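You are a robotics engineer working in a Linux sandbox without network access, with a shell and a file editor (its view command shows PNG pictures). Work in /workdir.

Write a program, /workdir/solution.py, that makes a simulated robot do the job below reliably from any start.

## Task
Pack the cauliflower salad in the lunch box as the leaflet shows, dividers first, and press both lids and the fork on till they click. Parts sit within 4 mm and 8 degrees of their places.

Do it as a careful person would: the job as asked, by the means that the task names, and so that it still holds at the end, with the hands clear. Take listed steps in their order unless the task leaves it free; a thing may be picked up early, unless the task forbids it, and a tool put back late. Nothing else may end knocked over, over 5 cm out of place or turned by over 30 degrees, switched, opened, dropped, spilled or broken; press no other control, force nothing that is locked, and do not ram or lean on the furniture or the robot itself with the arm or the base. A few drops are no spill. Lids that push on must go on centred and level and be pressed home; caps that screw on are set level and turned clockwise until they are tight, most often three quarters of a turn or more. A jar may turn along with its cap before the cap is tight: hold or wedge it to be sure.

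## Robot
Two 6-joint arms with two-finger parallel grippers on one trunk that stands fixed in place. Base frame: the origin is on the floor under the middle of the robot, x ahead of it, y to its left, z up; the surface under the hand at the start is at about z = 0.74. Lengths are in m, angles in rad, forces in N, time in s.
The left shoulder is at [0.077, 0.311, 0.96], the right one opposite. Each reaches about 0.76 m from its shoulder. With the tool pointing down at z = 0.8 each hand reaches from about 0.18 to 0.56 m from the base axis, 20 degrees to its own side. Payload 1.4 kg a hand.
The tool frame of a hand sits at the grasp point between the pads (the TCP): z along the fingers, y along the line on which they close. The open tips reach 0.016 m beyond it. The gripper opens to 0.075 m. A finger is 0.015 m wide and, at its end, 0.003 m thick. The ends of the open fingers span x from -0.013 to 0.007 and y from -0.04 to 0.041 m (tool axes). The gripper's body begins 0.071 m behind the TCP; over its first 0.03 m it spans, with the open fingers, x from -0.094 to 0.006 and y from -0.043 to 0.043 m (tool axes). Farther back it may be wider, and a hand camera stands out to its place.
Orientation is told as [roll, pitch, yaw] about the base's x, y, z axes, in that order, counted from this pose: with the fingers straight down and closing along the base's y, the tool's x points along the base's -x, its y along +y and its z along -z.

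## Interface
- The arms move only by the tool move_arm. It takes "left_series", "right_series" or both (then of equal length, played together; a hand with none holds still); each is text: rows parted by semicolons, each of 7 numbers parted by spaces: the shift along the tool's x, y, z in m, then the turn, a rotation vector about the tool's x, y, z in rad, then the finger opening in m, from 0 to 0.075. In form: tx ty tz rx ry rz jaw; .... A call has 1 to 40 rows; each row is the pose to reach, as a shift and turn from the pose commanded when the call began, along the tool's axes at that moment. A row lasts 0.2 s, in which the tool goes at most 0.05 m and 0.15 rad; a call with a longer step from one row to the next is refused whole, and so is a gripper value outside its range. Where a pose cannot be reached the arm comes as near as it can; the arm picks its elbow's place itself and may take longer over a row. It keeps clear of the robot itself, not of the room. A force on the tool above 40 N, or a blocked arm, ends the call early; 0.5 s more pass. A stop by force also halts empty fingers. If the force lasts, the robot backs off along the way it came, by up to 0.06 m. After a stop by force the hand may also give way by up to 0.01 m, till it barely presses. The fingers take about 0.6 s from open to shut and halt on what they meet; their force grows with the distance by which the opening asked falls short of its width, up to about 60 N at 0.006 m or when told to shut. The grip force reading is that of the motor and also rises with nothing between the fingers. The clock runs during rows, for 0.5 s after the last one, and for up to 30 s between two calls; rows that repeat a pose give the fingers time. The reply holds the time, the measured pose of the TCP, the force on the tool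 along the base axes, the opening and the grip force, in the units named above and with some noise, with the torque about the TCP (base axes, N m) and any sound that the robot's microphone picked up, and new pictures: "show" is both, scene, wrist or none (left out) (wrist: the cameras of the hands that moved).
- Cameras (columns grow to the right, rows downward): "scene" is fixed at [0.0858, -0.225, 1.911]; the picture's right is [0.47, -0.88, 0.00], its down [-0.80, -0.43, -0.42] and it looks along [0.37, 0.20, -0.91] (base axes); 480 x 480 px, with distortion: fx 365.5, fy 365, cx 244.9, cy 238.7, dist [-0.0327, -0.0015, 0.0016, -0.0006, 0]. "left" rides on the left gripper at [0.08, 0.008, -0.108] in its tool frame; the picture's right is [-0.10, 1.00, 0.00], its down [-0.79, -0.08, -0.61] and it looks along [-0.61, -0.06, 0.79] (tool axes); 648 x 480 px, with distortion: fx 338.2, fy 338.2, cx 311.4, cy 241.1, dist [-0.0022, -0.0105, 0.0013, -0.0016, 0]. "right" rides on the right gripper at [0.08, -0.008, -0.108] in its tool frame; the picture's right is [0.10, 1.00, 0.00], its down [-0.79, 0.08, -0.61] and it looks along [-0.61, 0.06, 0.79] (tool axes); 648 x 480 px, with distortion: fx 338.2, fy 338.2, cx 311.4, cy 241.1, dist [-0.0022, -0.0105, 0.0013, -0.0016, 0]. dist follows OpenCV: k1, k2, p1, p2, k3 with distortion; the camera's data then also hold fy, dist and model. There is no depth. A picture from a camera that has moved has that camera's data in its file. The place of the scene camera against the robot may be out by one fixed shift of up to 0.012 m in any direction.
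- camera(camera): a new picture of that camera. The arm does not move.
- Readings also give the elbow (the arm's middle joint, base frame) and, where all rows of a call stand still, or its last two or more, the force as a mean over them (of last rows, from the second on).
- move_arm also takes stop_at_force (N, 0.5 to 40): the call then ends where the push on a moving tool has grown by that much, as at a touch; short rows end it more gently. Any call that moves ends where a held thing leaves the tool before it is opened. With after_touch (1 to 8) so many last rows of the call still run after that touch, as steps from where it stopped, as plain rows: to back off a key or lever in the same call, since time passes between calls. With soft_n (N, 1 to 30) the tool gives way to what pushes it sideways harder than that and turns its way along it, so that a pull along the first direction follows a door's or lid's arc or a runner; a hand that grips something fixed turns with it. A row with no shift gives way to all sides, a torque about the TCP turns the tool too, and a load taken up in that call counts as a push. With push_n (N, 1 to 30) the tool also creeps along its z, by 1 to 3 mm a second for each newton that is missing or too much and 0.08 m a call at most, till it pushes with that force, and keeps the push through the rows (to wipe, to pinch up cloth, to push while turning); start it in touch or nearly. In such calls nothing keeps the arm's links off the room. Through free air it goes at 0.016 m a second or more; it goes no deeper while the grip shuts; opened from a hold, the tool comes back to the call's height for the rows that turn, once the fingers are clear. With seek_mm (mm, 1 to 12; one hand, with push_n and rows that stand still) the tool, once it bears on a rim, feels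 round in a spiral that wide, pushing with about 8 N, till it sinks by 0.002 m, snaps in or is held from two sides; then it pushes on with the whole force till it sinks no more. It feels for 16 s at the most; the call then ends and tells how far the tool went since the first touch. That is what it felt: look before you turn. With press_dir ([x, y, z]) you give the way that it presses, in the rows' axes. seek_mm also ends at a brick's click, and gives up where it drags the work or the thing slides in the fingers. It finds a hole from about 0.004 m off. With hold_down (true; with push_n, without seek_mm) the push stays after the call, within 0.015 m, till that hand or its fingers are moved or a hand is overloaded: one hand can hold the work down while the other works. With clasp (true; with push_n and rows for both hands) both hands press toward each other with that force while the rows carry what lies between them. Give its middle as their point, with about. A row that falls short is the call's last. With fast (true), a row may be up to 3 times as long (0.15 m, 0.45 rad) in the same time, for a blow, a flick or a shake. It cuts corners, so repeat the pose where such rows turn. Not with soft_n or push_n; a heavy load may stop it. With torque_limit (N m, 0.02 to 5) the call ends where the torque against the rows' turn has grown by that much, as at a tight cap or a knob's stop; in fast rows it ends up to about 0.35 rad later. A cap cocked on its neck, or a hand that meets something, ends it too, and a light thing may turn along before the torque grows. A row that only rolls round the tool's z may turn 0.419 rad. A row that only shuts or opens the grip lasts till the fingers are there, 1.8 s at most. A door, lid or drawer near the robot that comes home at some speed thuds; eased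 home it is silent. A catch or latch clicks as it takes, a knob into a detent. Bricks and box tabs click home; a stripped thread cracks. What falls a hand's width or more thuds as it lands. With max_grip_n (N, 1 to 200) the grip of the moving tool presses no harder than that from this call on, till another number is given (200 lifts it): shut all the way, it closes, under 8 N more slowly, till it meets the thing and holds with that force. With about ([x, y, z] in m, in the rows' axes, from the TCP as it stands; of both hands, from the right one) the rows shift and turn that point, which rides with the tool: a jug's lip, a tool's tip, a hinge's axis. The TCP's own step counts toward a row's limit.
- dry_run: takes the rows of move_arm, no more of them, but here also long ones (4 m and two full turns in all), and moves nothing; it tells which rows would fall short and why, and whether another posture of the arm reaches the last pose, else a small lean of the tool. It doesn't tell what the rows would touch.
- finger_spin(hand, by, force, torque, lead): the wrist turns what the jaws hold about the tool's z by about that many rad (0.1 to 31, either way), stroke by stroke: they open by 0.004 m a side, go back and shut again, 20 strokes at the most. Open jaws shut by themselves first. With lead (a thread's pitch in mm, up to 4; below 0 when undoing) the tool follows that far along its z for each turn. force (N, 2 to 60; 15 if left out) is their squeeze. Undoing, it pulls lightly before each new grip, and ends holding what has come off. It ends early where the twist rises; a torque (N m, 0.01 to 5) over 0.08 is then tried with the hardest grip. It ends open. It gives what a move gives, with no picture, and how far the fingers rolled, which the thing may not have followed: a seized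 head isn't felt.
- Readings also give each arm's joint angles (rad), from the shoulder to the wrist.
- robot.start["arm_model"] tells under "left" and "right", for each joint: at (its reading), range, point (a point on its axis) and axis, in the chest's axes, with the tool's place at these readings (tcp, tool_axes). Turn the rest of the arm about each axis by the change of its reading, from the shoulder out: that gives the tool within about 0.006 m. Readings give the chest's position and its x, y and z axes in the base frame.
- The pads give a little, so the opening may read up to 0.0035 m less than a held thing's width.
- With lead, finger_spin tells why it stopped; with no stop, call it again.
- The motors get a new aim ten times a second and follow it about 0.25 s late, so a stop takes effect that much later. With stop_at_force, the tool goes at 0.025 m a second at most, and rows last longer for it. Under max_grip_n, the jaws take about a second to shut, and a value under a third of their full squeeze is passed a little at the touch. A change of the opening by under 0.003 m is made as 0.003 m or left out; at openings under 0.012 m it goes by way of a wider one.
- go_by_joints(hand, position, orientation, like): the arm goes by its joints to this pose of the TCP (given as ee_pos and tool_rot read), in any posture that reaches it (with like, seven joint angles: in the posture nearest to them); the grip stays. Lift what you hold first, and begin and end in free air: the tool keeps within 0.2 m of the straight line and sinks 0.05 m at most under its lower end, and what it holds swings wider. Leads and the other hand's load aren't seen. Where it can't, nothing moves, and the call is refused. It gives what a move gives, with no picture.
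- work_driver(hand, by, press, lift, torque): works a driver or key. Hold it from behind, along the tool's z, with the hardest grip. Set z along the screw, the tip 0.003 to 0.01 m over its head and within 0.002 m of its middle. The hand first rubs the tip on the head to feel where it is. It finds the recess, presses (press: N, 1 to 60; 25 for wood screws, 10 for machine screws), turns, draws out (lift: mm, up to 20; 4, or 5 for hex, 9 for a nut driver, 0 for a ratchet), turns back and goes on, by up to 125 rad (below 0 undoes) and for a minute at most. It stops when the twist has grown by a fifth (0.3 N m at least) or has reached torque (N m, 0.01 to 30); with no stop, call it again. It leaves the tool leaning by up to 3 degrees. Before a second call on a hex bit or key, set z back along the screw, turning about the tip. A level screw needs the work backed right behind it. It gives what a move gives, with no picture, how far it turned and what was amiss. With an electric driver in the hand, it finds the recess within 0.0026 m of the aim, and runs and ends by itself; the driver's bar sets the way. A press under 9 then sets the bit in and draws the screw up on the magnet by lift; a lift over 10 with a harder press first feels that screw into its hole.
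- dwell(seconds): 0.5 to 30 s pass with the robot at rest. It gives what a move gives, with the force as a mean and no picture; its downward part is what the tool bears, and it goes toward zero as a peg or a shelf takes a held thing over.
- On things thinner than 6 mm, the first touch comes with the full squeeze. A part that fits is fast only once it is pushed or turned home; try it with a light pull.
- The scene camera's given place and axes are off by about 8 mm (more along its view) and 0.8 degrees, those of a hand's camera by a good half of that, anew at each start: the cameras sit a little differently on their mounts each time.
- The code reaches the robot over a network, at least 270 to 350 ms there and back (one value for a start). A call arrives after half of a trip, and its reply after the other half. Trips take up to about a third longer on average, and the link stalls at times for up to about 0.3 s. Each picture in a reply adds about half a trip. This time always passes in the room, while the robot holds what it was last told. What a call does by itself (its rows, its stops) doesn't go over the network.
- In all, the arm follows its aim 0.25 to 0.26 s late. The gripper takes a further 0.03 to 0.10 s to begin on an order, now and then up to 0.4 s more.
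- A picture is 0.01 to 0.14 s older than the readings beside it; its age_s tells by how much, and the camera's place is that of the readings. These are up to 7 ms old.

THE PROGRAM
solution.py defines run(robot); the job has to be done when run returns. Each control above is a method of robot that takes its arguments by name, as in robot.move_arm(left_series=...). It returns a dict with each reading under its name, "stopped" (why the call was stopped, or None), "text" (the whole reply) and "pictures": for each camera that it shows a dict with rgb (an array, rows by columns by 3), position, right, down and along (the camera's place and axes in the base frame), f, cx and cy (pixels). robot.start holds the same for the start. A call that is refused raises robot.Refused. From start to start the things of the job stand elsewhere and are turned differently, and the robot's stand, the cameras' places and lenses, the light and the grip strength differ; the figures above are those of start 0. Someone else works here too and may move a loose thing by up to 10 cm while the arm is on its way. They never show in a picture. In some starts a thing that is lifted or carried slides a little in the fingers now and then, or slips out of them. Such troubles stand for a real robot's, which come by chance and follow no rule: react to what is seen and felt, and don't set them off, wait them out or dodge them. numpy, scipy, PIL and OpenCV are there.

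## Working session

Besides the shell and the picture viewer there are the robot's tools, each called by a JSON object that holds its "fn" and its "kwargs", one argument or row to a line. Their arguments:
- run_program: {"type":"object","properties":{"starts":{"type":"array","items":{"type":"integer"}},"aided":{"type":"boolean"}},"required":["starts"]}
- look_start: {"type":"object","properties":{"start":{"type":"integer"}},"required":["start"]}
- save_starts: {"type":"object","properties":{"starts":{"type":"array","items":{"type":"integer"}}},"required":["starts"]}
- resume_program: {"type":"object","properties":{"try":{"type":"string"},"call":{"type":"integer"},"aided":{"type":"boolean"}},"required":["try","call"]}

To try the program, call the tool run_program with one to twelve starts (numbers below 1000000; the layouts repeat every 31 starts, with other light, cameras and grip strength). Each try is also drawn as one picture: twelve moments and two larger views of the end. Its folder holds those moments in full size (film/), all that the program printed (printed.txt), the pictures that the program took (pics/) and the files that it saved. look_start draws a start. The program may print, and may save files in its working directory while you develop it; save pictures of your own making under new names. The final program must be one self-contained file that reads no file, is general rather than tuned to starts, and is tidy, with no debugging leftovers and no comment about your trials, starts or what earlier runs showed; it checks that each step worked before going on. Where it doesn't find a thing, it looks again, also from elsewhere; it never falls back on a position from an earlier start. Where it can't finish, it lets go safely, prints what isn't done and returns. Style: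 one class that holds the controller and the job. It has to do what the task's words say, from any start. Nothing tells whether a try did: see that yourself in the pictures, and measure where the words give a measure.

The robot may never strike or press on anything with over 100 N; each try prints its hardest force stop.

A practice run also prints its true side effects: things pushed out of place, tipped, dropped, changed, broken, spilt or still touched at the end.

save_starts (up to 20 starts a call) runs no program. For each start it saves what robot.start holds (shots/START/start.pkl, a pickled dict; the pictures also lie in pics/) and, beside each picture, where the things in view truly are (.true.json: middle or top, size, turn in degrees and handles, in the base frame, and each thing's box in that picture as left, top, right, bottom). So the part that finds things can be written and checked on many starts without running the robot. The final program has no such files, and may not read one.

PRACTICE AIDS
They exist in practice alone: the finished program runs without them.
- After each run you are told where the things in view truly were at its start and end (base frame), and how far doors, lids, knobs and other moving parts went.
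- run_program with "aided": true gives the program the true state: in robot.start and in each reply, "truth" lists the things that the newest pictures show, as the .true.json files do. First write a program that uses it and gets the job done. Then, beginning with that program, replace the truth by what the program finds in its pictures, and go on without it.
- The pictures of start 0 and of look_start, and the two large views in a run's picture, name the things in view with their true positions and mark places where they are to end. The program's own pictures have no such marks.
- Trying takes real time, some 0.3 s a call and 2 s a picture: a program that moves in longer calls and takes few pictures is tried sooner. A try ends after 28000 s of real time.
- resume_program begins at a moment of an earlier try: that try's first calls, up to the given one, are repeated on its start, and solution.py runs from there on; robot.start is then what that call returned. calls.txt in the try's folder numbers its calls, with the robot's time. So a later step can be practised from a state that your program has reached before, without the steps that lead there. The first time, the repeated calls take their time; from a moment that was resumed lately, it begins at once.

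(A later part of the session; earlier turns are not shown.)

```bash
cd /workdir/dev; cat src/c_things.py src/d_ctrl.py
```

```text
# ---------------------------------------------------------------------------------- the things

def ring(radius, z, x=0.0, y=0.0):
    around = np.linspace(0, 2 * np.pi, 40, endpoint=False)
    return np.c_[x + radius * np.cos(around), y + radius * np.sin(around), z + 0 * around]


def rounded(size, corner, z, inset=0.0):
    """A level rectangle with rounded corners."""
    arcs = ring(corner - inset, z)
    arcs[:, :2] += np.sign(arcs[:, :2] + 1e-9) * (np.array(size[:2]) / 2 - corner)
    return arcs


def lathe(*profile):
    """Corners of a round body from pairs of radius and height in mm."""
    return np.vstack([ring(radius / 1000, z / 1000) for radius, z in profile])


def prism(*layers):
    """Corners of a body that is mirrored in y, from lists of x, half width and z in mm."""
    return np.vstack([grid(xs, [-half, half], zs) for xs, half, zs in layers]) / 1000


def cylinder(diameter, height, foot=0.0):
    return solid(shift(z=foot), (diameter, diameter, height), diameter / 2)


def face(name, height, x, y=None):
    """The patch of colour by which a thing is first found: a disc, or a strip if it has two sizes."""
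    return Record(colour=name, height=height, size=(x, y or x), corner=0.0 if y else x / 2)


BOX_SIZE = (0.162, 0.236, 0.05)
BOX_WALL = 0.003
BOX_FLOOR = 0.004
BOX_SHELL = part(np.vstack([rounded(BOX_SIZE, 0.0074, z, inset) for z, inset in
                            ((0.001, 0.0025), (0.003, 0.001), (0.048, 0), (0.0493, 0.0005), (0.05, 0.0018))]),
                 "teal", 0.005, above=0.006)
BOX_WALLS = [solid(shift(x=s * (BOX_SIZE[0] - BOX_WALL) / 2), (BOX_WALL, *BOX_SIZE[1:])) for s in (1, -1)] + \
            [solid(shift(y=s * (BOX_SIZE[1] - BOX_WALL) / 2), (BOX_SIZE[0], BOX_WALL, BOX_SIZE[2])) for s in (1, -1)]
FAR_RING, NEAR_RING = (0.0386, -0.0811), (-0.0391, -0.0811)
BOX_RINGS = [part(np.vstack([ring(0.0244, z, *middle) for z in (0.005, 0.0117)]), "not teal", 0.005, above=0.011, behind=BOX_WALLS)
             for middle in (FAR_RING, NEAR_RING)]
BOX_SOCKETS = [solid(shift(*middle), (0.0488, 0.0488, 0.0117), 0.0244) for middle in (FAR_RING, NEAR_RING)]
SLOTS = (0.0115, -0.046)
BOX_RIBS = [solid(shift(x, y), (0.006, 0.009, 0.044)) for x in (0.075, -0.075) for y in SLOTS]
PLATE = prism(([-77.5, 77.5], 1.5, [2, 42]), ([-75.5, 75.5], 0.9, [0, 44]))
PLATE_BODY = solid(np.eye(4), (0.155, 0.003, 0.044))
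FILLED_SLOTS = [part(PLATE + (0, y, BOX_FLOOR), "white", 0.005, above=0.007, behind=BOX_WALLS + BOX_RIBS) for y in SLOTS]

# The workstation, from the middle of its cutting board.
BOARD = solid(np.eye(4), (0.232, 0.232, 0.008))
BOARD_TOP = part(prism(([-116, 116], 116, [7.5])), "white", 0.005)
BOARD_FACE = face("white", 0.008, 0.21, 0.21)
TABLE_LOW, TABLE_HIGH = np.array([-0.256, -0.9]), np.array([0.142, 0.224])
LEAFLET = solid(frame(about(1, 0.17), (0.054, -0.338, 0)) @ shift(x=0.05), (0.1, 0.428, 0.305))
WALL = solid(shift(0.199, 0, -0.1), (0.1, 3.0, 1.5))
ROBOT_BODY = [solid(shift(0.045, 0, 0.77), (0.26, 0.86, 0.092)), solid(shift(0.01, 0, 0.86), (0.2, 0.76, 1.0))]

PAD = np.array([-0.0015, 0.0, 0.008])       # where the fingers bear on a thing, in the tool frame
LEANS = np.arange(-0.39, 0.92, 0.13)
ROUND = np.arange(24) * np.pi / 12


def holds(height, headings=(0.0,), leans=LEANS, rolls=(0.0,), offsets=(0.0,)):
    """Ways to grip a thing, as poses of the tool in the thing's frame, and their cost. Fingers that
    come from the side aim a little short and low."""
    along, heading, lean, roll = grid(offsets, headings, leans, rolls).T
    rot = attitude(heading, lean, roll)
    aim = np.c_[along - 0.004 * ramp(lean, 0.65, 0.9), 0 * along, height - 0.009 * ramp(lean, 1.15, 1.55)]
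    return Record(poses=frame(rot, aim - rot @ PAD), cost=np.abs(roll) + 20 * np.abs(along - offsets[0]))


def slack(radius, rolls=(0.0,), pitches=(0.0,), drops=(0.0,)):
    """Poses from which a flat-bottomed thing comes down on its place when it is let go, and their cost."""
    roll, pitch, drop = grid(rolls, pitches, drops).T
    edge = frame(pos=radius * unit(np.c_[pitch, -roll, 0 * roll]))
    tilt = frame(about(1, pitch) @ about(0, roll))
    return Record(poses=frame(pos=np.outer(drop, UP)) @ edge @ tilt @ inverse(edge),
                  cost=4 * np.hypot(roll, pitch) + 90 * drop)


def sway(height, rolls):
    """Poses into which slanted fingers tip a thing as they shut on it, and their cost."""
    return Record(poses=shift(z=height) @ frame(about(0, np.array(rolls))) @ shift(z=-height), cost=4 * np.abs(rolls))


NO_SLACK = slack(0)


def kind(name, parts, bodies, places, **more):
    """What the program knows of one kind of thing.

    places: x, y, z and yaw in the box's frame. face: its first sign in the pictures. inside: points
    and the colour that they show. width, squeeze, holds: how it is gripped. turns: the yaws at which
    it looks the same. slack, table_slack, sway: how it may be let go in the box or on the table, and
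    taken in the box. tipped: tilt and height of its middle when it has fallen over. rest: how far
    above its place it is let go. descent: the heights above that through which it sinks, from the one
    at which it is lined up. nudges: the shifts with which it is offered, one for each try. press: the
    opening and the point at which it is pressed. screens: the solids that hide what is behind it.
    held_parts: what shows of it in the fingers.
    """
    outer = np.vstack([piece.corners for piece in parts])
    edges = outer[::3] if len(outer) > 60 else np.vstack([np.linspace(a, b, 6) for a in outer[::2] for b in outer[1::3]])
    usual = dict(turns=ROUND, slack=NO_SLACK, table_slack=NO_SLACK, sway=NO_SLACK, tipped=None, rest=0.0,
                 descent=(0.012, 0), nudges=np.zeros((2, 2)), press=None, screens=bodies, held_parts=parts)
    return Record(name=name, parts=parts, bodies=bodies, places=[level(*place) for place in places], edges=edges,
                  height=outer[:, 2].max(), **{**usual, **more})


FORK_HANDLE, FORK_HEAD = solid(shift(x=-0.0205), (0.1, 0.014, 0.012)), solid(shift(x=0.051), (0.04, 0.022, 0.003))
LID_CLIP = solid(shift(z=0.012), (0.025, 0.06, 0.017))
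LID_FRAME = [solid(shift(x=s * 0.082), (0.014, 0.252, 0.012)) for s in (1, -1)] + \
            [solid(shift(y=s * 0.119), (0.178, 0.014, 0.012)) for s in (1, -1)]
RACK = solid(shift(z=-0.005), (0.09, 0.05, 0.018))

DIVIDER = kind(
    "divider",
    [part(PLATE, "white", 0.004, above=0.016, weight=0.4)],
    [PLATE_BODY], [(0, y, BOX_FLOOR) for y in SLOTS],
    held_parts=[part(PLATE, "white", 0.004, weight=0.4)] +
               [part(prism(([x], 0.8, [z])), "white", 0.0008, behind=[PLATE_BODY]) for x, z in grid((-77.5, 77.5), (2, 42))],
    face=face("white", 0.042, 0.14, 0.004), inside=[spot(prism((range(-70, 71, 10), 0, [25, 35])), "white")],
    width=0.003, squeeze=60, holds=holds(0.032, offsets=(-0.014, -0.028, -0.042)), turns=(0, np.pi),
    descent=(0.05, 0.043, 0.036, 0.029, 0.015, 0),
    nudges=np.array([(0, 0), (0, 0), (-2, 0), (2, 0), (0, 1.5), (0, -1.5), (-3.5, 0), (3.5, 0)]) / 1000)
FLORET = kind(
    "floret",
    [part(lathe((16.8, 17), (18.8, 19.3), (19.5, 23), (18.4, 26.2), (11, 32), (7, 33.3)), "cream", weight=0.15, rough=0.001)],
    [cylinder(0.04, 0.028)], [(x, y, BOX_FLOOR) for x in (0.051, -0.051, 0) for y in (0.08925, 0.03925)],
    face=face("cream", 0.024, 0.028),
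    inside=[spot(lathe((6, 24), (12, 22)), "cream"),
            spot(lathe((7, 2), (8, 6)), "stalk", -0.4, 0.6, behind=[cylinder(0.038, 0.011, foot=0.015)])],
    width=0.04, squeeze=5, holds=holds(0.022, rolls=(0, -0.1, 0.1, -0.2, 0.2, -0.45, 0.45)),
    slack=slack(0.01, drops=(0, 0.005)), rest=0.0015, tipped=(1.13, 0.0195))
CUCUMBER = kind(
    "cucumber chunk",
    [part(lathe((20.3, 24)), "pale green", weight=0.25), part(lathe((20.3, 0.5), (20.3, 24)), "cucumber", 0.004, weight=0.15)],
    [cylinder(0.041, 0.024)], [(x, -0.0172, BOX_FLOOR) for x in (0.051, -0.051, 0)],
    face=face("cucumber", 0.024, 0.028),
    inside=[spot(lathe((14, 24)), "pale green", 0.05, 0.3),
            spot(lathe((20, 8), (20, 16)), "dark green", 0.05, 0.3, behind=[cylinder(0.036, 0.024)])],
    width=0.041, squeeze=6, holds=holds(0.022, leans=np.arange(-0.39, 1.6, 0.065)),
    slack=slack(0.02, rolls=(0, -0.1, 0.1, -0.19, 0.19), drops=(0, 0.006, 0.012, 0.018)),
    table_slack=slack(0.02, pitches=(0, 0.2, 0.4, 0.6, 0.8)), sway=sway(0.022, (0, -0.1, 0.1, -0.19, 0.19)),
    rest=0.0015, tipped=(np.pi / 2, 0.0205))
CORN_CUP = kind(
    "corn cup",
    [part(lathe((19.4, 0.5), (26.8, 37.5), (26.3, 38.5)), "yellow", weight=0.25)],
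    [cylinder(0.053, 0.038)], [(*NEAR_RING, BOX_FLOOR)],
    face=face("yellow", 0.034, 0.04), inside=[spot(lathe((8, 34), (18, 34)), "yellow")],
    width=0.053, squeeze=6, holds=holds(0.037))
POT = kind(
    "dressing pot",
    [part(lathe((20, 0.5), (22.4, 20), (22.4, 36.5)), "pot", above=0.012, weight=0.25)],
    [cylinder(0.045, 0.037)], [(*FAR_RING, BOX_FLOOR)],
    face=face("pale green", 0.035, 0.028), inside=[spot(lathe((12, 35)), "pale green", 0.05, 0.3), spot(lathe((22, 25)), "pot")],
    width=0.045, squeeze=6, holds=holds(0.033))
POT_LID = kind(
    "dressing pot lid",
    [part(lathe((25.8, 0.3), (25.8, 11), (24.8, 12)), "green", weight=0.3)],
    [cylinder(0.052, 0.012)], [(*FAR_RING, 0.032)],
    face=face("green", 0.012, 0.04), inside=[spot(lathe((8, 12), (20, 12)), "green")],
    width=0.052, squeeze=8, holds=holds(0.0135), descent=(0.013, 0), press=(0.0, (0, 0, 0.012)))
BOX_LID = kind(
    "lunch box lid",
    [part(prism(([-85, 85], 122, [0.3, 11.5])), "teal", 0.005, weight=0.5),
     part(prism(([-12.5, 12.5], 30, [13, 26.5]), ([-11, 11], 30, [29])), "teal", weight=0.3)],
    [solid(np.eye(4), (0.17, 0.244, 0.012)), LID_CLIP], [(0, 0, 0.041)], screens=LID_FRAME + [LID_CLIP],
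    face=face("teal", 0.022, 0.018, 0.05), inside=[spot(grid([-0.008, 0, 0.008], [-0.02, 0, 0.02], [0.025]), "teal")],
    width=0.06, squeeze=30, holds=holds(0.026), turns=(0, np.pi), rest=0.001, press=(OPEN, (0, 0, 0.012)))
FORK = kind(
    "fork",
    [part(prism(([-70.5, 29.5], 7, [0, 11.7])), "orange", weight=0.3, behind=[FORK_HEAD]),
     part(prism(([29.5], 7, [0, 2.5]), ([41], 11.5, [0, 2.5]), ([70.5], 10.5, [0, 2])), "orange", weight=0.3, behind=[FORK_HANDLE])],
    [FORK_HANDLE, FORK_HEAD], [(0, -0.0057, 0.065, -np.pi / 2)],
    face=face("orange", 0.006, 0.13, 0.01), inside=[spot(prism((range(-65, 30, 6), 2, [8])), "orange")],
    width=0.014, squeeze=20, holds=holds(0.0135, headings=(0, np.pi), offsets=(-0.055,)), turns=(0,),
    rest=0.001, descent=(0.01, 0), press=(0.0, (-0.006, 0, 0.012)))

SHUT_BOX = [Record(**{**vars(piece), "corners": apply(BOX_LID.places[0], piece.corners)}) for piece in BOX_LID.parts]
STEPS = (DIVIDER, FLORET, CUCUMBER, CORN_CUP, POT, POT_LID, BOX_LID, FORK)


def middle_of(thing):
    return apply(thing.pose, UP[None] * thing.kind.height / 2)[0]

class Packer:
    """Drives the two arms and does the job."""

    def __init__(self, robot):
        self.robot = robot
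        self.arms = [self.new_arm(side, robot.start) for side in ("left", "right")]
        self.left, self.right = self.arms
        self.box = None
        self.board = None
        self.room = ROBOT_BODY
        self.things = []
        self.refuted = []
        self.sightings = []
        self.clicked = False

    # ------------------------------------------------------------------------------ moving

    @staticmethod
    def new_arm(side, reply):
        q, picture = read_joints(side, reply), reply["pictures"][side]
        axes = Rotation.from_matrix(np.c_[picture["right"], picture["down"], picture["along"]]).as_matrix()
        return Record(side=side, q=q, aim=q.copy(), lag=FRICTION_LAG.copy(), jaw=OPEN, width=OPEN, force=np.zeros(3),
                      mount=inverse(forward(side, q)) @ frame(axes, picture["position"]),
                      errors=USUAL_ERRORS.copy(), tips=None, greys=[], parked=False, held=None, grip=None)

    def other(self, arm):
        return self.left if arm is self.right else self.right

    @staticmethod
    def tool(arm):
        return true_tool(arm.side, arm.errors, arm.q)

    @staticmethod
    def joints(arm, tools):
        """The joint readings at which the tool truly has these poses."""
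        q = backward(arm.side, inverse(stand_error(arm.side, arm.errors)) @ tools)
        return q - joint_errors(arm.errors, q - arm.errors[:6])

    def reach(self, arm, tools):
        """How far each pose keeps the joints from their limits; negative where it is out of reach."""
        q = self.joints(arm, tools)
        room = np.minimum(q + FRICTION_LAG[0] - JOINT_LOW, JOINT_HIGH - q - FRICTION_LAG[1])
        return np.nan_to_num(room.min(-1), nan=-1.0) - 0.02

    def play(self, arm, aims, jaws, **options):
        """Sends commanded joint angles as rows and takes in the reply. Tells why it stopped, if it did."""
        rows, last = [], arm.aim
        for aim, jaw in zip(aims, np.broadcast_to(jaws, len(aims))):
            step = offset(forward(arm.side, aim), forward(arm.side, last))
            count = int(max(length(step[:3]) / 0.045, length(step[3:]) / 0.135)) + 1
            rows += [(last + (aim - last) * k / count, jaw) for k in range(1, count + 1)]
            last = aim
        for first in range(0, len(rows), 40):
            batch = rows[first:first + 40]
            steps = inverse(forward(arm.side, arm.aim)) @ forward(arm.side, np.array([aim for aim, _ in batch]))
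            numbers = np.c_[offset(steps, np.eye(4)), [jaw for _, jaw in batch]]
            series = "; ".join(" ".join(f"{n:.6f}" for n in row) for row in numbers)
            reply = self.robot.move_arm(**{arm.side + "_series": series}, **options)
            arm.aim, arm.jaw = batch[-1]
            self.take_in(arm, reply)
            if reply["stopped"] or "out of reach" in reply["text"]:
                self.hold_still(arm)
                return reply["stopped"] or "out of reach"
        return None

    def hold_still(self, arm):
        """After a call that fell short, makes the arm's present pose, or one a little higher, the commanded one."""
        for back in (0, 0.02, 0.06):
            arm.aim = np.clip(arm.motor - (0, back, 0, 0, 0, 0), JOINT_LOW + 0.01 + back, JOINT_HIGH - 0.01 - back)
            pose = forward(arm.side, arm.aim)
            heading, lean, roll = angles_of(pose).tolist()
            try:
                self.robot.go_by_joints(hand=arm.side, position=pose[:3, 3].tolist(), orientation=[roll, -lean, heading])
                break
            except self.robot.Refused:
                arm.aim = arm.motor
        self.take_in(arm, self.robot.dwell(seconds=0.5))

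    def take_in(self, arm, reply):
        arm.motor = read_joints(arm.side, reply)
        arm.q = np.clip(arm.q, arm.motor - BACKLASH, arm.motor + BACKLASH)
        arm.width = reply[arm.side + "_gripper_width"]
        arm.force = np.array(reply.get(arm.side + "_mean force", reply[arm.side + "_ft_force"]))
< truncated lines 274-303 >
...step, so each one either stays or makes a fair step, and the others make up for it."""
        full = np.nan_to_num(self.joints(arm, goal) - arm.q) * (self.reach(arm, goal) > -0.1)
        rows = jacobian(arm.side, arm.q + full / 2) * np.array([1, 1, 0.6, lever, lever, lever])[:, None]
        best, best_cost = np.zeros(6), length(rows @ full)
        for moving in grid(*[(0, 1)] * 6)[1:].astype(bool):
            step = np.zeros(6)
            step[moving] = np.linalg.lstsq(rows[:, moving], rows @ full, rcond=None)[0]
            scatter = np.where(np.abs(step) < 0.015, 0.003, 0.0015) * moving
            cost = np.hypot(length(rows @ (full - step)), np.linalg.norm(rows * scatter))
            if cost < best_cost and np.abs(step[moving]).min() > 0.004:
                best, best_cost = step, cost
        return best

    def creep(self, arm, goal, lever=0.07, free=True, **options):
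        """A short, exact move at a steady pace; lever weighs turns against shifts. In free air it
        also learns the joints' lags. Tells whether anything was left to do."""
        step = self.fine_step(arm, goal, lever)
        if not step.any():
            return False
        count = int(np.abs(step).max() / 0.014) + 1
        stopped = self.follow(arm, arm.q + step * np.arange(1, count + 1)[:, None] / count, **options)
        if free and not stopped:
            for joint in np.nonzero(step)[0]:
                way, gain = int(step[joint] > 0), 0.6 if abs(step[joint]) > 0.015 else 0.25
                arm.lag[way, joint] += gain * np.clip(arm.aim[joint] - arm.q[joint] - arm.lag[way, joint], -0.01, 0.01)
        return True

    def settle(self, arm, goal, lever=0.07, free=True):
        """Creeps till the tool is as near to the pose as it gets. Tells whether it moved at all."""
        steps = 0
        while steps < 4 and self.creep(arm, goal, lever, free):
            steps += 1
        return steps > 0

    def set_jaw(self, arm, jaw, **options):
        self.play(arm, [arm.aim] * 3, np.clip(jaw, 0, OPEN), **options)

    # ------------------------------------------------------------------------------ keeping clear

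    def solids(self, skip, shape):
        return [block for thing in self.things if thing is not skip for block in carried(thing.pose, getattr(thing.kind, shape))]

    def obstacles(self, skip=None):
        return self.room + (carried(self.box, BOX_WALLS + BOX_RIBS) if self.box is not None else []) + self.solids(skip, "bodies")

    def screens(self, skip=None):
        return self.room + carried(self.box, BOX_WALLS + BOX_RIBS + BOX_SOCKETS) + self.solids(skip, "screens")

    @staticmethod
    def clearance(arm, tools, points, blocks, most=0.05):
        """For each tool pose the least distance of the wrist and of these points of the hand from
        the table and the solids. What is far from the fingers is less surely placed."""
        motor = wrist_motor(arm.side, tools)
        world = np.concatenate([apply(tools, points), motor], -2)
        doubt = np.r_[0.004 * ramp(-points[:, 2], 0.03, 0.06), np.full(motor.shape[-2], 0.007)]
        least = np.minimum(world[..., 2] - TABLE, nearest(world, blocks, most + 0.007))
        return np.minimum((least - doubt).min(-1), most)

    def route(self, arm, goal, margin):
        """Tool poses to the goal that keep the hand and its load clear, by way of two corners if need be."""
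        start = self.tool(arm)
        points = hand_points(max(arm.width, 0.02))
        if arm.held:
            points = np.vstack([points, apply(inverse(arm.grip), arm.held.kind.edges)])
        blocks = self.obstacles(arm.held)
        ends = np.array([start, goal])
        spare = self.clearance(arm, ends, points, blocks) - 0.002
        step, turn = (0.02, 0.07) if arm.held else (0.03, 0.09)
        detours = [[]]
        for back, rise in sorted(grid([0, 0.04, 0.08, 0.13, 0.2], [0, 0.03, 0.07]), key=length)[1:]:
            top, front = max(start[2, 3], goal[2, 3]) + rise, max(start[0, 3], goal[0, 3]) - back
            corners = [frame(end[:3, :3], (min(end[0, 3], front), end[1, 3], top)) for end in (start, goal)]
            detours += [corners, corners[:1], corners[1:]]
        best, best_room = None, -np.inf
        for corners in detours:
            stops = [start] + corners + [goal]
            path = np.vstack([line(a, b, step, turn) for a, b in zip(stops, stops[1:])])
            if self.reach(arm, path).min() < -0.015 or np.abs(np.diff(self.joints(arm, path), axis=0)).max(initial=0) > 0.35:
                continue
            room = self.clearance(arm, path, points, blocks, margin + 0.005)
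            need = np.minimum(margin, (spare + 0.15 * length(path[:, None, :3, 3] - ends[:, :3, 3])).min(1))
            if (room >= need).all():
                return path
            if (room >= np.minimum(need, need / 2)).all() and (room - need).min() > best_room:
                best, best_room = path, (room - need).min()
        return best

    def travel(self, arm, goal, margin=0.015):
        """Goes to a pose through free air, with the other arm out of the way. Tells whether it got there."""
        self.park(self.other(arm))
        path, arm.parked = self.route(arm, goal, margin), False
        return path is not None and not self.drive(arm, path)

    def park(self, arm):
        """Takes the arm back to its side; a load stays level."""
        sign = 1 if arm is self.left else -1
        for _ in range(3):
            if not arm.parked:
                lean, roll = angles_of(self.tool(arm))[1:] if arm.held else (0.25, 0.0)
                path = self.route(arm, frame(attitude(sign * 0.5, lean, roll), (0.31, sign * 0.46, 0.98)), 0.03)
                if path is None:
                    self.rise(arm, 0.03)
                else:
                    arm.parked = not self.drive(arm, path)

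    def rise(self, arm, height=HOVER):
        start = self.tool(arm)
        path = line(start, raised(start, height), step=0.008)
        path = path[np.logical_and.accumulate(self.reach(arm, path) > -0.02)]
        return len(path) > 0 and not self.drive(arm, path)

    # ------------------------------------------------------------------------------ looking

    def look(self, arm):
        """A picture from the arm's camera, with its colours balanced on the gripper's grey."""
        picture = self.robot.camera(camera=arm.side)["pictures"][arm.side]
        view = Record(arm=arm, q=arm.q, pose=self.camera_pose(arm, arm.errors, arm.q), colours={},
                      image=picture["rgb"].astype(np.float32), centre=np.array([picture["cx"], picture["cy"]]),
                      focal=np.array([picture["f"], picture.get("fy", picture["f"])]),
                      dist=np.array(picture.get("dist", np.zeros(5))))
        gripper = gripper_mask(view, true_mount(arm.mount, arm.errors), arm.width)
        view.gripper = np.float32(cv2.dilate(gripper, disc(10 if arm.tips is None else 2)))
        if len(arm.greys) < 20:
            arm.greys.append(grey_of(view.image[cv2.erode(gripper, disc(20)) > 0]))
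        gain = GRIPPER_GREY / np.mean(arm.greys, 0)
        view.ceiling = 255 * gain.min()
        view.image = np.float32(np.minimum(view.image * gain, view.ceiling))
        return view

    @staticmethod
    def camera_pose(arm, errors, q):
        return true_tool(arm.side, errors, q) @ true_mount(arm.mount, errors)

    def viewpoints(self, arm, target, ranges, margin, rolls=(0.0,), depression=0.33):
        """Free tool poses from which the target shows in the part of the picture that the gripper leaves free."""
        bearing = np.arctan2(*(target - SHOULDER[arm.side])[1::-1])
        heading, lean, roll, far = grid(bearing + np.arange(-1.2, 1.21, 0.2), np.arange(-0.15, 0.8, 0.15), rolls, ranges).T
        mount = true_mount(arm.mount, arm.errors)
        aim = mount[:3, 3] + far[:, None] * (mount[:3, :3] @ unit(np.array([0, -depression, 1])))
        rot = attitude(heading, lean, roll)
        tools = frame(rot, target - np.einsum("nij,nj->ni", rot, aim))
        tools = tools[self.reach(arm, tools) > 0.03]
        return tools[self.clearance(arm, tools, hand_points(OPEN), self.obstacles(), margin + 0.01) > margin]

    def look_at(self, arm, target, far, lean, turn, margin=0.02):
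        """Takes a picture of a place from about that far, with about that lean and turn of the hand."""
        tools = self.viewpoints(arm, target, far * np.array([1, 1.15, 1.35]), margin)
        heading = turn + 0.7 * np.arctan2(*(target - SHOULDER[arm.side])[1::-1])
        cost = [length((angles_of(tool)[:2] - (heading, lean)) * (0.5, 1))
                + 4 * abs(length((tool @ arm.mount)[:3, 3] - target) - far) for tool in tools]
        for index in np.argsort(cost)[:6]:
            if self.travel(arm, tools[index], margin):
                return self.look(arm)
        return None

    # ------------------------------------------------------------------------------ calibration

    def find_box(self, view):
        """The box by this view alone, from the largest filled patches of its colour."""
        filled = cv2.morphologyEx((colour(view, "teal") > 0.5).astype(np.uint8), cv2.MORPH_CLOSE, disc(3))
        finds = []
        for pixels in blobs(cv2.morphologyEx(filled, cv2.MORPH_OPEN, disc(4)), 3000)[:2]:
            middle, _, degrees = cv2.minAreaRect(np.float32(on_height(view, pixels[::7], TABLE + 0.03)[:, :2]))
            yaw = (np.radians(degrees) + np.pi / 4) % (np.pi / 2) - np.pi / 4
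            turns = (0, np.pi) if self.box is None else (np.pi * (self.box[0, 0] < 0),)
            finds += [self.fit_box(view, level(*middle, TABLE, yaw + turn)) for turn in turns]
        best = max(finds, key=lambda found: found.share, default=None)
        return best if best and best.share > 0.7 and best.seen > 0.4 else None

    @staticmethod
    def fit_box(view, guess):
        spread = [0.02] * 3 + [0.07] * 3
        rough = fit([view], guess, [BOX_SHELL], spread, (60, 40, 25, 12, 6)).pose
        return fit([view], rough, [BOX_SHELL] + BOX_RINGS, spread, (5, 3, 3))

    def add_sighting(self, view, found):
        """Keeps where a camera saw the box, weighted by the fit and by the play of the joints. One
        that disagrees with the others shows that the box was moved, or else is thrown away."""
        play = jacobian(view.arm.side, view.q, found.pose[:3, 3]) * 0.0014
        weight = np.linalg.cholesky(np.linalg.inv(2 * np.linalg.inv(found.information) + play @ play.T)).T
        stay = self.sightings[-1].stay if self.sightings else 0
        sighting = Record(view=view, box=inverse(view.pose) @ found.pose, weight=weight, stay=stay, guess=found.pose)
        before = [arm.errors for arm in self.arms], self.box
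        self.sightings.append(sighting)
        for _ in range(2):
            if self.solve_errors() < 6:
                return True
            (self.left.errors, self.right.errors), self.box = before
            sighting.stay += 1
        self.sightings.pop()
        return False

    def solve_errors(self):
        """Finds the arms' errors that agree with all sightings of the box, which may have been moved
        between stays, and with the fingertips' places in the pictures. Tells the last misfit."""
        size = len(USUAL_ERRORS)
        firsts = {sighting.stay: sighting.guess for sighting in self.sightings}

        def misfits(x):
            out, stays = [], x[2 * size:].reshape(-1, 3)
            boxes = frame(about(2, stays[:, 2]), np.c_[stays[:, :2], np.full(len(stays), TABLE)])
            for arm, errors in zip(self.arms, x[:2 * size].reshape(2, -1)):
                own = [s for s in self.sightings if s.view.arm is arm]
                out.append((errors - USUAL_ERRORS) / ERROR_SPREAD)
                if own:
                    seen = self.camera_pose(arm, errors, np.array([s.view.q for s in own])) @ np.array([s.box for s in own])
                    gaps = offset(seen, boxes[[s.stay for s in own]])
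                    for sighting, gap in zip(own, gaps):
                        sighting.misfit = sighting.weight @ gap
                        out.append(sighting.misfit)
                if arm.tips is not None:
                    tips = (FINGERTIP + (0, OPEN / 2, 0)) * np.array([[1, -1, 1], [1, 1, 1]])
                    pixels = lens(own[0].view, apply(inverse(true_mount(arm.mount, errors)), tips))
                    out.append((pixels - arm.tips).ravel() / 0.4)
            return np.concatenate(out)

        start = np.r_[self.left.errors, self.right.errors, np.ravel([(*p[:2, 3], yaw_of(p)) for p in firsts.values()])]
        result = least_squares(misfits, start, loss="soft_l1", f_scale=3, x_scale=0.01, ftol=1e-4, max_nfev=25)
        self.left.errors, self.right.errors = result.x[:2 * size].reshape(2, -1)
        self.box = level(*result.x[-3:-1], TABLE, result.x[-1])
        for sighting in self.sightings:
            sighting.view.pose = self.camera_pose(sighting.view.arm, sighting.view.arm.errors, sighting.view.q)
        return np.abs(self.sightings[-1].misfit).max()

    def calibrate(self, arm, count=12):
        """Looks at the box from postures that differ as much as they can."""
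        visited, views = [], []
        for _ in range(count + 6):
            margin = 0.06 if len(views) < 2 else 0.03
            tools = self.viewpoints(arm, self.box[:3, 3] + 0.025 * UP, (0.23, 0.27, 0.32), margin, (-0.45, -0.2, 0, 0.2, 0.45))
            q = self.joints(arm, tools)
            spread = length(q[:, None] - np.array(visited)).min(1) if views else -length(q - np.median(q, 0))
            if visited and not views:
                spread[length(q[:, None] - np.array(visited)).min(1) < 0.3] = -np.inf
            visited.append(q[spread.argmax()])
            if not self.travel(arm, tools[spread.argmax()], margin):
                continue
            view = self.look(arm)
            found = self.fit_box(view, self.box)
            if found.share < 0.75 or found.seen < 0.4:
                found = self.find_box(view)
            if found and self.add_sighting(view, found):
                views.append(view)
            if len(views) == count:
                break
        arm.tips = fingertip_pixels(views)
        self.solve_errors()

    def locate_box(self):
        """First sight of the box, and a cautious guess at the leaflet behind it."""
        for y, lean in grid((-0.06, 0.06, -0.2), (0.3, 0.5, 0.12)):
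            self.travel(self.right, frame(attitude(0.2, lean), (0.37, y, 1.0)))
            found = self.find_box(self.look(self.right))
            if found:
                x, y = found.pose[:2, 3]
                self.box = level(x, y, TABLE, yaw_of(found.pose))
                self.room = ROBOT_BODY + [solid(frame(about(1, 0.15), (x + 0.15, y, TABLE)), (0.1, 2.0, 0.6)),
                                          solid(shift(x, y, TABLE), (1.0, 2.0, 0.05))]
                return
        raise RuntimeError("the lunch box was not found")
```

```bash
cd /workdir/dev; sed -n 78,118p src/d_ctrl.py; cat src/e_find.py
```

```text
        self.take_in(arm, self.robot.dwell(seconds=0.5))

    def take_in(self, arm, reply):
        arm.motor = read_joints(arm.side, reply)
        arm.q = np.clip(arm.q, arm.motor - BACKLASH, arm.motor + BACKLASH)
        arm.width = reply[arm.side + "_gripper_width"]
        arm.force = np.array(reply.get(arm.side + "_mean force", reply[arm.side + "_ft_force"]))
        self.clicked |= any(row.startswith("heard") and ("click" in row or "snap" in row) for row in reply["text"].split("\n"))
        if arm.held:
            arm.held.pose = self.tool(arm) @ inverse(arm.grip)
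            if arm.width < 0.4 * arm.held.kind.width:
                arm.held.sure, arm.held = False, None

    def follow(self, arm, goals, **options):
        """Moves through joint angles, leading each joint by the lag that its friction causes."""
        aims, anchor, way, run = [], arm.q, np.zeros(6), np.zeros(6)
        lead = np.clip(arm.aim - arm.q, *(0.8 * arm.lag))
        for goal in goals:
            step = np.where(np.abs(goal - anchor) > 0.0006, goal - anchor, 0)
            run = np.where(step * way < 0, 0, run) + step
            way = np.where(step == 0, way, np.sign(step))
            wanted = np.where(way == 0, lead, np.where(way > 0, arm.lag[1], arm.lag[0]))
            if not aims and np.abs(wanted - lead).max() > 0.01:
                aims.append(anchor + 0.1 * lead + 0.9 * wanted)
            lead, anchor = wanted, anchor + step
            aims.append(anchor + lead)
        stopped = self.play(arm, aims + aims[-1:] * 2, arm.jaw, **options)
        if not stopped:
            arm.q = np.where(np.abs(run) > 0.015, arm.motor - way * BACKLASH, arm.q)
        return stopped

    def drive(self, arm, path, **options):
        return self.follow(arm, self.joints(arm, path), **options)

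    def fine_step(self, arm, goal, lever):
        """The best change of the joints toward a pose. A joint sticks and slips in a very small
        step, so each one either stays or makes a fair step, and the others make up for it."""
        full = np.nan_to_num(self.joints(arm, goal) - arm.q) * (self.reach(arm, goal) > -0.1)
        rows = jacobian(arm.side, arm.q + full / 2) * np.array([1, 1, 0.6, lever, lever, lever])[:, None]
        best, best_cost = np.zeros(6), length(rows @ full)
        for moving in grid(*[(0, 1)] * 6)[1:].astype(bool):

    # ------------------------------------------------------------------------------ finding the things

    def find_board(self, views):
        """Finds the cutting board, and by it the table's edges, the leaflet and the wall."""
        x, y = self.box[:2, 3]
        for guess in patches(views, BOARD_FACE, (x - 0.02, y + 0.24), (x + 0.15, y + 0.45), 2):
            found = fit(views, guess, [BOARD_TOP], [0.02, 0.02, 0.002, 0.003, 0.003, 0.02], (40, 25, 12, 6, 4))
            if found.share > 0.5:
                self.board = level(*found.pose[:2, 3], TABLE, yaw_of(found.pose))
                self.room = ROBOT_BODY + carried(self.board, [BOARD, LEAFLET, WALL])
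                return True
        return False

    def ground(self, points):
        """The height of what is under points, and their distance from the step at the board's edge."""
        step = distance(points * (1, 1, 0), solid(shift(z=-1 - TABLE) @ self.board, (*2 * BOARD.half[:2], 2)))
        return TABLE + np.where(step < 0, 2 * BOARD.half[2], BOX_FLOOR * self.in_box(points)), np.abs(step)

    def in_box(self, points):
        return (np.abs((points - self.box[:3, 3]) @ self.box[:3, :2]) < np.array(BOX_SIZE[:2]) / 2).all(-1)

    @staticmethod
    def match(kind, guess, views, spread, widths, screens, spots=1, hand=None):
        """Fits a thing to the views and scores the fit by its outline and by the colours of so many
        spots. For a thing in the hand, the spread is given in the axes of that tool pose."""
        parts, axes = (kind.parts, np.eye(3)) if hand is None else (kind.held_parts, hand[:3, :3])
        found = fit(views[:4], guess, parts, spread, widths, screens, axes)
        fills = [filling(views, found.pose, area, screens) for area in kind.inside[:spots]]
        found.fills = fills
        found.score = found.share * float(ramp(found.seen, 0.1, 0.3)) * np.prod(fills)
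        found.sure = found.score > 0.5 and min(fills) > 0.85 and tilt_of(found.pose) < 0.06
        return found

    def examine(self, kind, guess, views, screens):
        """Fits a thing near a rough pose, in each of the ways in which it may lie there."""
        middle = apply(guess, UP[None] * kind.height / 2)[0]
        views = sorted([view for view in views if in_view(view, middle + UP * kind.height / 2)],
                       key=lambda view: length(view.pose[:3, 3] - middle))
        floor, step = self.ground(middle)
        upright = level(*middle[:2], floor + (0.005 if kind is DIVIDER else 0), yaw_of(guess))
        spin = 1e-3 if len(kind.turns) > 2 else 0.1
        turns = (0, np.pi) if kind is FORK else (0,)
        tries = [(upright @ level(0, 0, 0, turn), 0.002, 0.003, 1.0) for turn in turns]
        if tilt_of(guess) > 0.06 or guess[2, 3] > upright[2, 3] + 0.004:
            tries.append((guess, 0.004, 0.15, 0.94))
        at_edge = len(kind.turns) > 2 and step < 0.03
        if at_edge:
            tries.append((level(*middle[:2], 2 * (TABLE + BOARD.half[2]) - floor), 0.002, 0.003, 1.0))
            outward = np.round(np.arctan2(*(middle - self.board[:3, 3])[1::-1]) / (np.pi / 2)) * np.pi / 2
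            tries.append((level(*middle[:2], TABLE + 0.006, outward) @ frame(about(1, 0.25)), 0.005, 0.2, 0.94))
        plain = len(tries)
        if kind.tipped:
            tilt, height = kind.tipped
            tries += [(raised(upright, height) @ frame(about(2, turn) @ about(1, tilt)) @ shift(z=-0.6 * kind.height),
                       0.003, 0.15, 0.9) for turn in ROUND[::3]]
        finds = []
        for pose, rise, tilt, credit in tries:
            spread = [0.01, 0.01, rise, tilt, tilt, max(spin, tilt * (tilt > 0.1))]
            found = self.match(kind, pose, views, spread, (16, 10, 7, 6), screens, len(kind.inside))
            support = self.ground(apply(found.pose, ring(0.008, 0)))[0].max()
            found.score *= 0.6 if at_edge and credit == 1 and abs(found.pose[2, 3] - support) > 0.005 else credit
            finds.append(found)
            if found.score > 0.88 or len(finds) == plain + 1 and max(each.score for each in finds) < 0.1:
                break
        self.last_finds = finds
        return max(finds, key=lambda found: found.score)

    def detect(self, views):
        """Replaces the loose things by those that the views show."""
        self.things = [thing for thing in self.things if thing.place is not None]
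        low, high = self.board[:2, 3] + TABLE_LOW, self.board[:2, 3] + TABLE_HIGH
        screens, finds = self.screens(), []
        for kind in STEPS:
            for guess in patches(views, kind.face, low, high, self.missing(kind) and len(kind.places) + 5):
                if distance(guess[:3, 3] + 0.02 * UP, carried(self.board, [LEAFLET])[0]) > 0.01:
                    finds.append((self.examine(kind, guess, views, screens), kind))
        self.all_finds = finds
        for found, kind in finds:
            found.score *= 0.6 ** sum(other is kind and length(place - found.pose[:3, 3]) < 0.03 for other, place in self.refuted)
        for found, kind in sorted(finds, key=lambda find: (find[1] is not BOX_LID, -find[0].score)):
            thing = Record(kind=kind, pose=found.pose, sure=found.sure, place=None, fast=False, doubted=False, tries=0)
            apart = all(length(middle_of(thing) - middle_of(other)) > 0.025 for other in self.things)
            buried = kind is DIVIDER and nearest(found.pose[None, :3, 3], self.solids(None, "bodies"), 0.01)[0] < 0
            if found.score > 0.3 and apart and not buried and self.missing(kind):
                self.things.append(thing)

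    def of_kind(self, kind):
        return [thing for thing in self.things if thing.kind is kind]

    def missing(self, kind):
        return len(kind.places) - len(self.of_kind(kind))

    def survey(self):
        """Looks over the whole table, from other sides too as long as something is missing."""
        for turn, lean, ahead in ((0, 0.1, 0), (0.6, 0.25, 0.04), (-0.6, 0.0, -0.03)):
            views = []
            for arm, targets in ((self.left, ((-0.12, 0.1), (0.1, 0.2), (0.1, 0.44), (-0.1, 0.48), (-0.1, 0.27))),
                                 (self.right, ((0.06, -0.35), (-0.11, -0.3), (-0.13, -0.05), (0.02, -0.03)))):
                for x, y in targets:
                    views.append(self.look_at(arm, self.box[:3, 3] + (x + ahead, y, 0), 0.28, lean, turn))
            views = [view for view in views if view]
            if self.board is not None or self.find_board(views):
                self.detect(views)
                if not any(self.missing(kind) for kind in STEPS):
                    return
        if self.board is None:
            raise RuntimeError("the cutting board was not found")

    def follow_box(self, view):
        """Takes the box to be where this view shows it, with all that is in it. Tells whether it is shown."""
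        guess = level(*self.box[:2, 3], TABLE, yaw_of(self.box))
        lid = next((thing for thing in self.of_kind(BOX_LID) if thing.fast), None)
        if view.arm.held and view.arm.held.kind is BOX_LID:
            view = cleared(view)
        slots = [FILLED_SLOTS[thing.place] for thing in self.of_kind(DIVIDER) if thing.fast]
        found = fit([view], guess, SHUT_BOX if lid else [BOX_SHELL] + BOX_RINGS + slots,
                    [0.003, 0.003, 0.001, 0.003, 0.003, 0.01], (14, 8, 4, 3), self.solids(lid, "screens"))
        self.last_box = found
        if found.share < 0.4 or found.visible < 24:
            return False
        self.move_box(found.pose)
        return True

    def move_box(self, pose):
        for thing in self.things:
            if self.in_box(middle_of(thing)) and not any(thing is arm.held for arm in self.arms):
                thing.pose = pose @ inverse(self.box) @ thing.pose
        self.box = pose

    def recover_box(self, arm):
        """Finds the box anew from farther off."""
        for turn, lean in ((0, 0.1), (0.5, 0.3), (-0.5, 0.0)):
            view = self.look_at(arm, self.box[:3, 3], 0.3, lean, turn)
            found = view and not self.follow_box(view) and self.find_box(view)
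            if found:
                self.move_box(level(*found.pose[:2, 3], TABLE, yaw_of(found.pose)))
            if view and self.follow_box(view):
                return
        raise RuntimeError("the lunch box was lost from sight")

    def confirm(self, thing, views, tilt=0.003):
        """Corrects the pose of a thing by views that should show it. Tells whether they do."""
        tilt = max(tilt, 0.05 * (tilt_of(thing.pose) > 0.06))
        spread = [0.006, 0.006, 0.0015 + 0.01 * tilt, tilt, tilt, 1e-3 if len(thing.kind.turns) > 2 else 0.05]
        found = self.match(thing.kind, thing.pose, views, spread, (20, 12, 6, 4), self.screens(thing))
        self.last_confirm = found
        if found.score > 0.25:
            thing.pose = found.pose
        return found.score > 0.25

    def look_around(self, point):
        """Close views of a place from three sides. In the box they are steep, and lined up on the box."""
        arm = min(self.arms, key=lambda arm: length(point - SHOULDER[arm.side]))
        boxed, views = self.in_box(point), []
        for turn, lean in ((-0.7, 0.1), (0.0, -0.1), (0.7, 0.1)) if boxed else ((-0.9, 0.6), (0.0, 0.1), (0.9, 0.6)):
            view = self.look_at(arm, point, 0.21, lean, turn)
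            if view and (not boxed or self.follow_box(view)):
                view.box = self.box
                views.append(view)
        for view in views:
            view.pose = self.box @ inverse(view.box) @ view.pose
        if boxed and not views:
            self.recover_box(arm)
        return views

    def study(self, thing):
        """Looks closely at a thing that was not seen well, and over the whole table if it is gone."""
        views = self.look_around(middle_of(thing))
        found = self.examine(thing.kind, thing.pose, views, self.screens(thing))
        if found.score > 0.3:
            thing.pose, thing.sure = found.pose, True
            return
        thing.place = None
        if thing.doubted:
            self.refuted.append((thing.kind, thing.pose[:3, 3]))
        self.survey()
        for other in self.of_kind(thing.kind):
            if length(middle_of(other) - middle_of(thing)) < 0.01:
                other.sure = other.doubted = True
```

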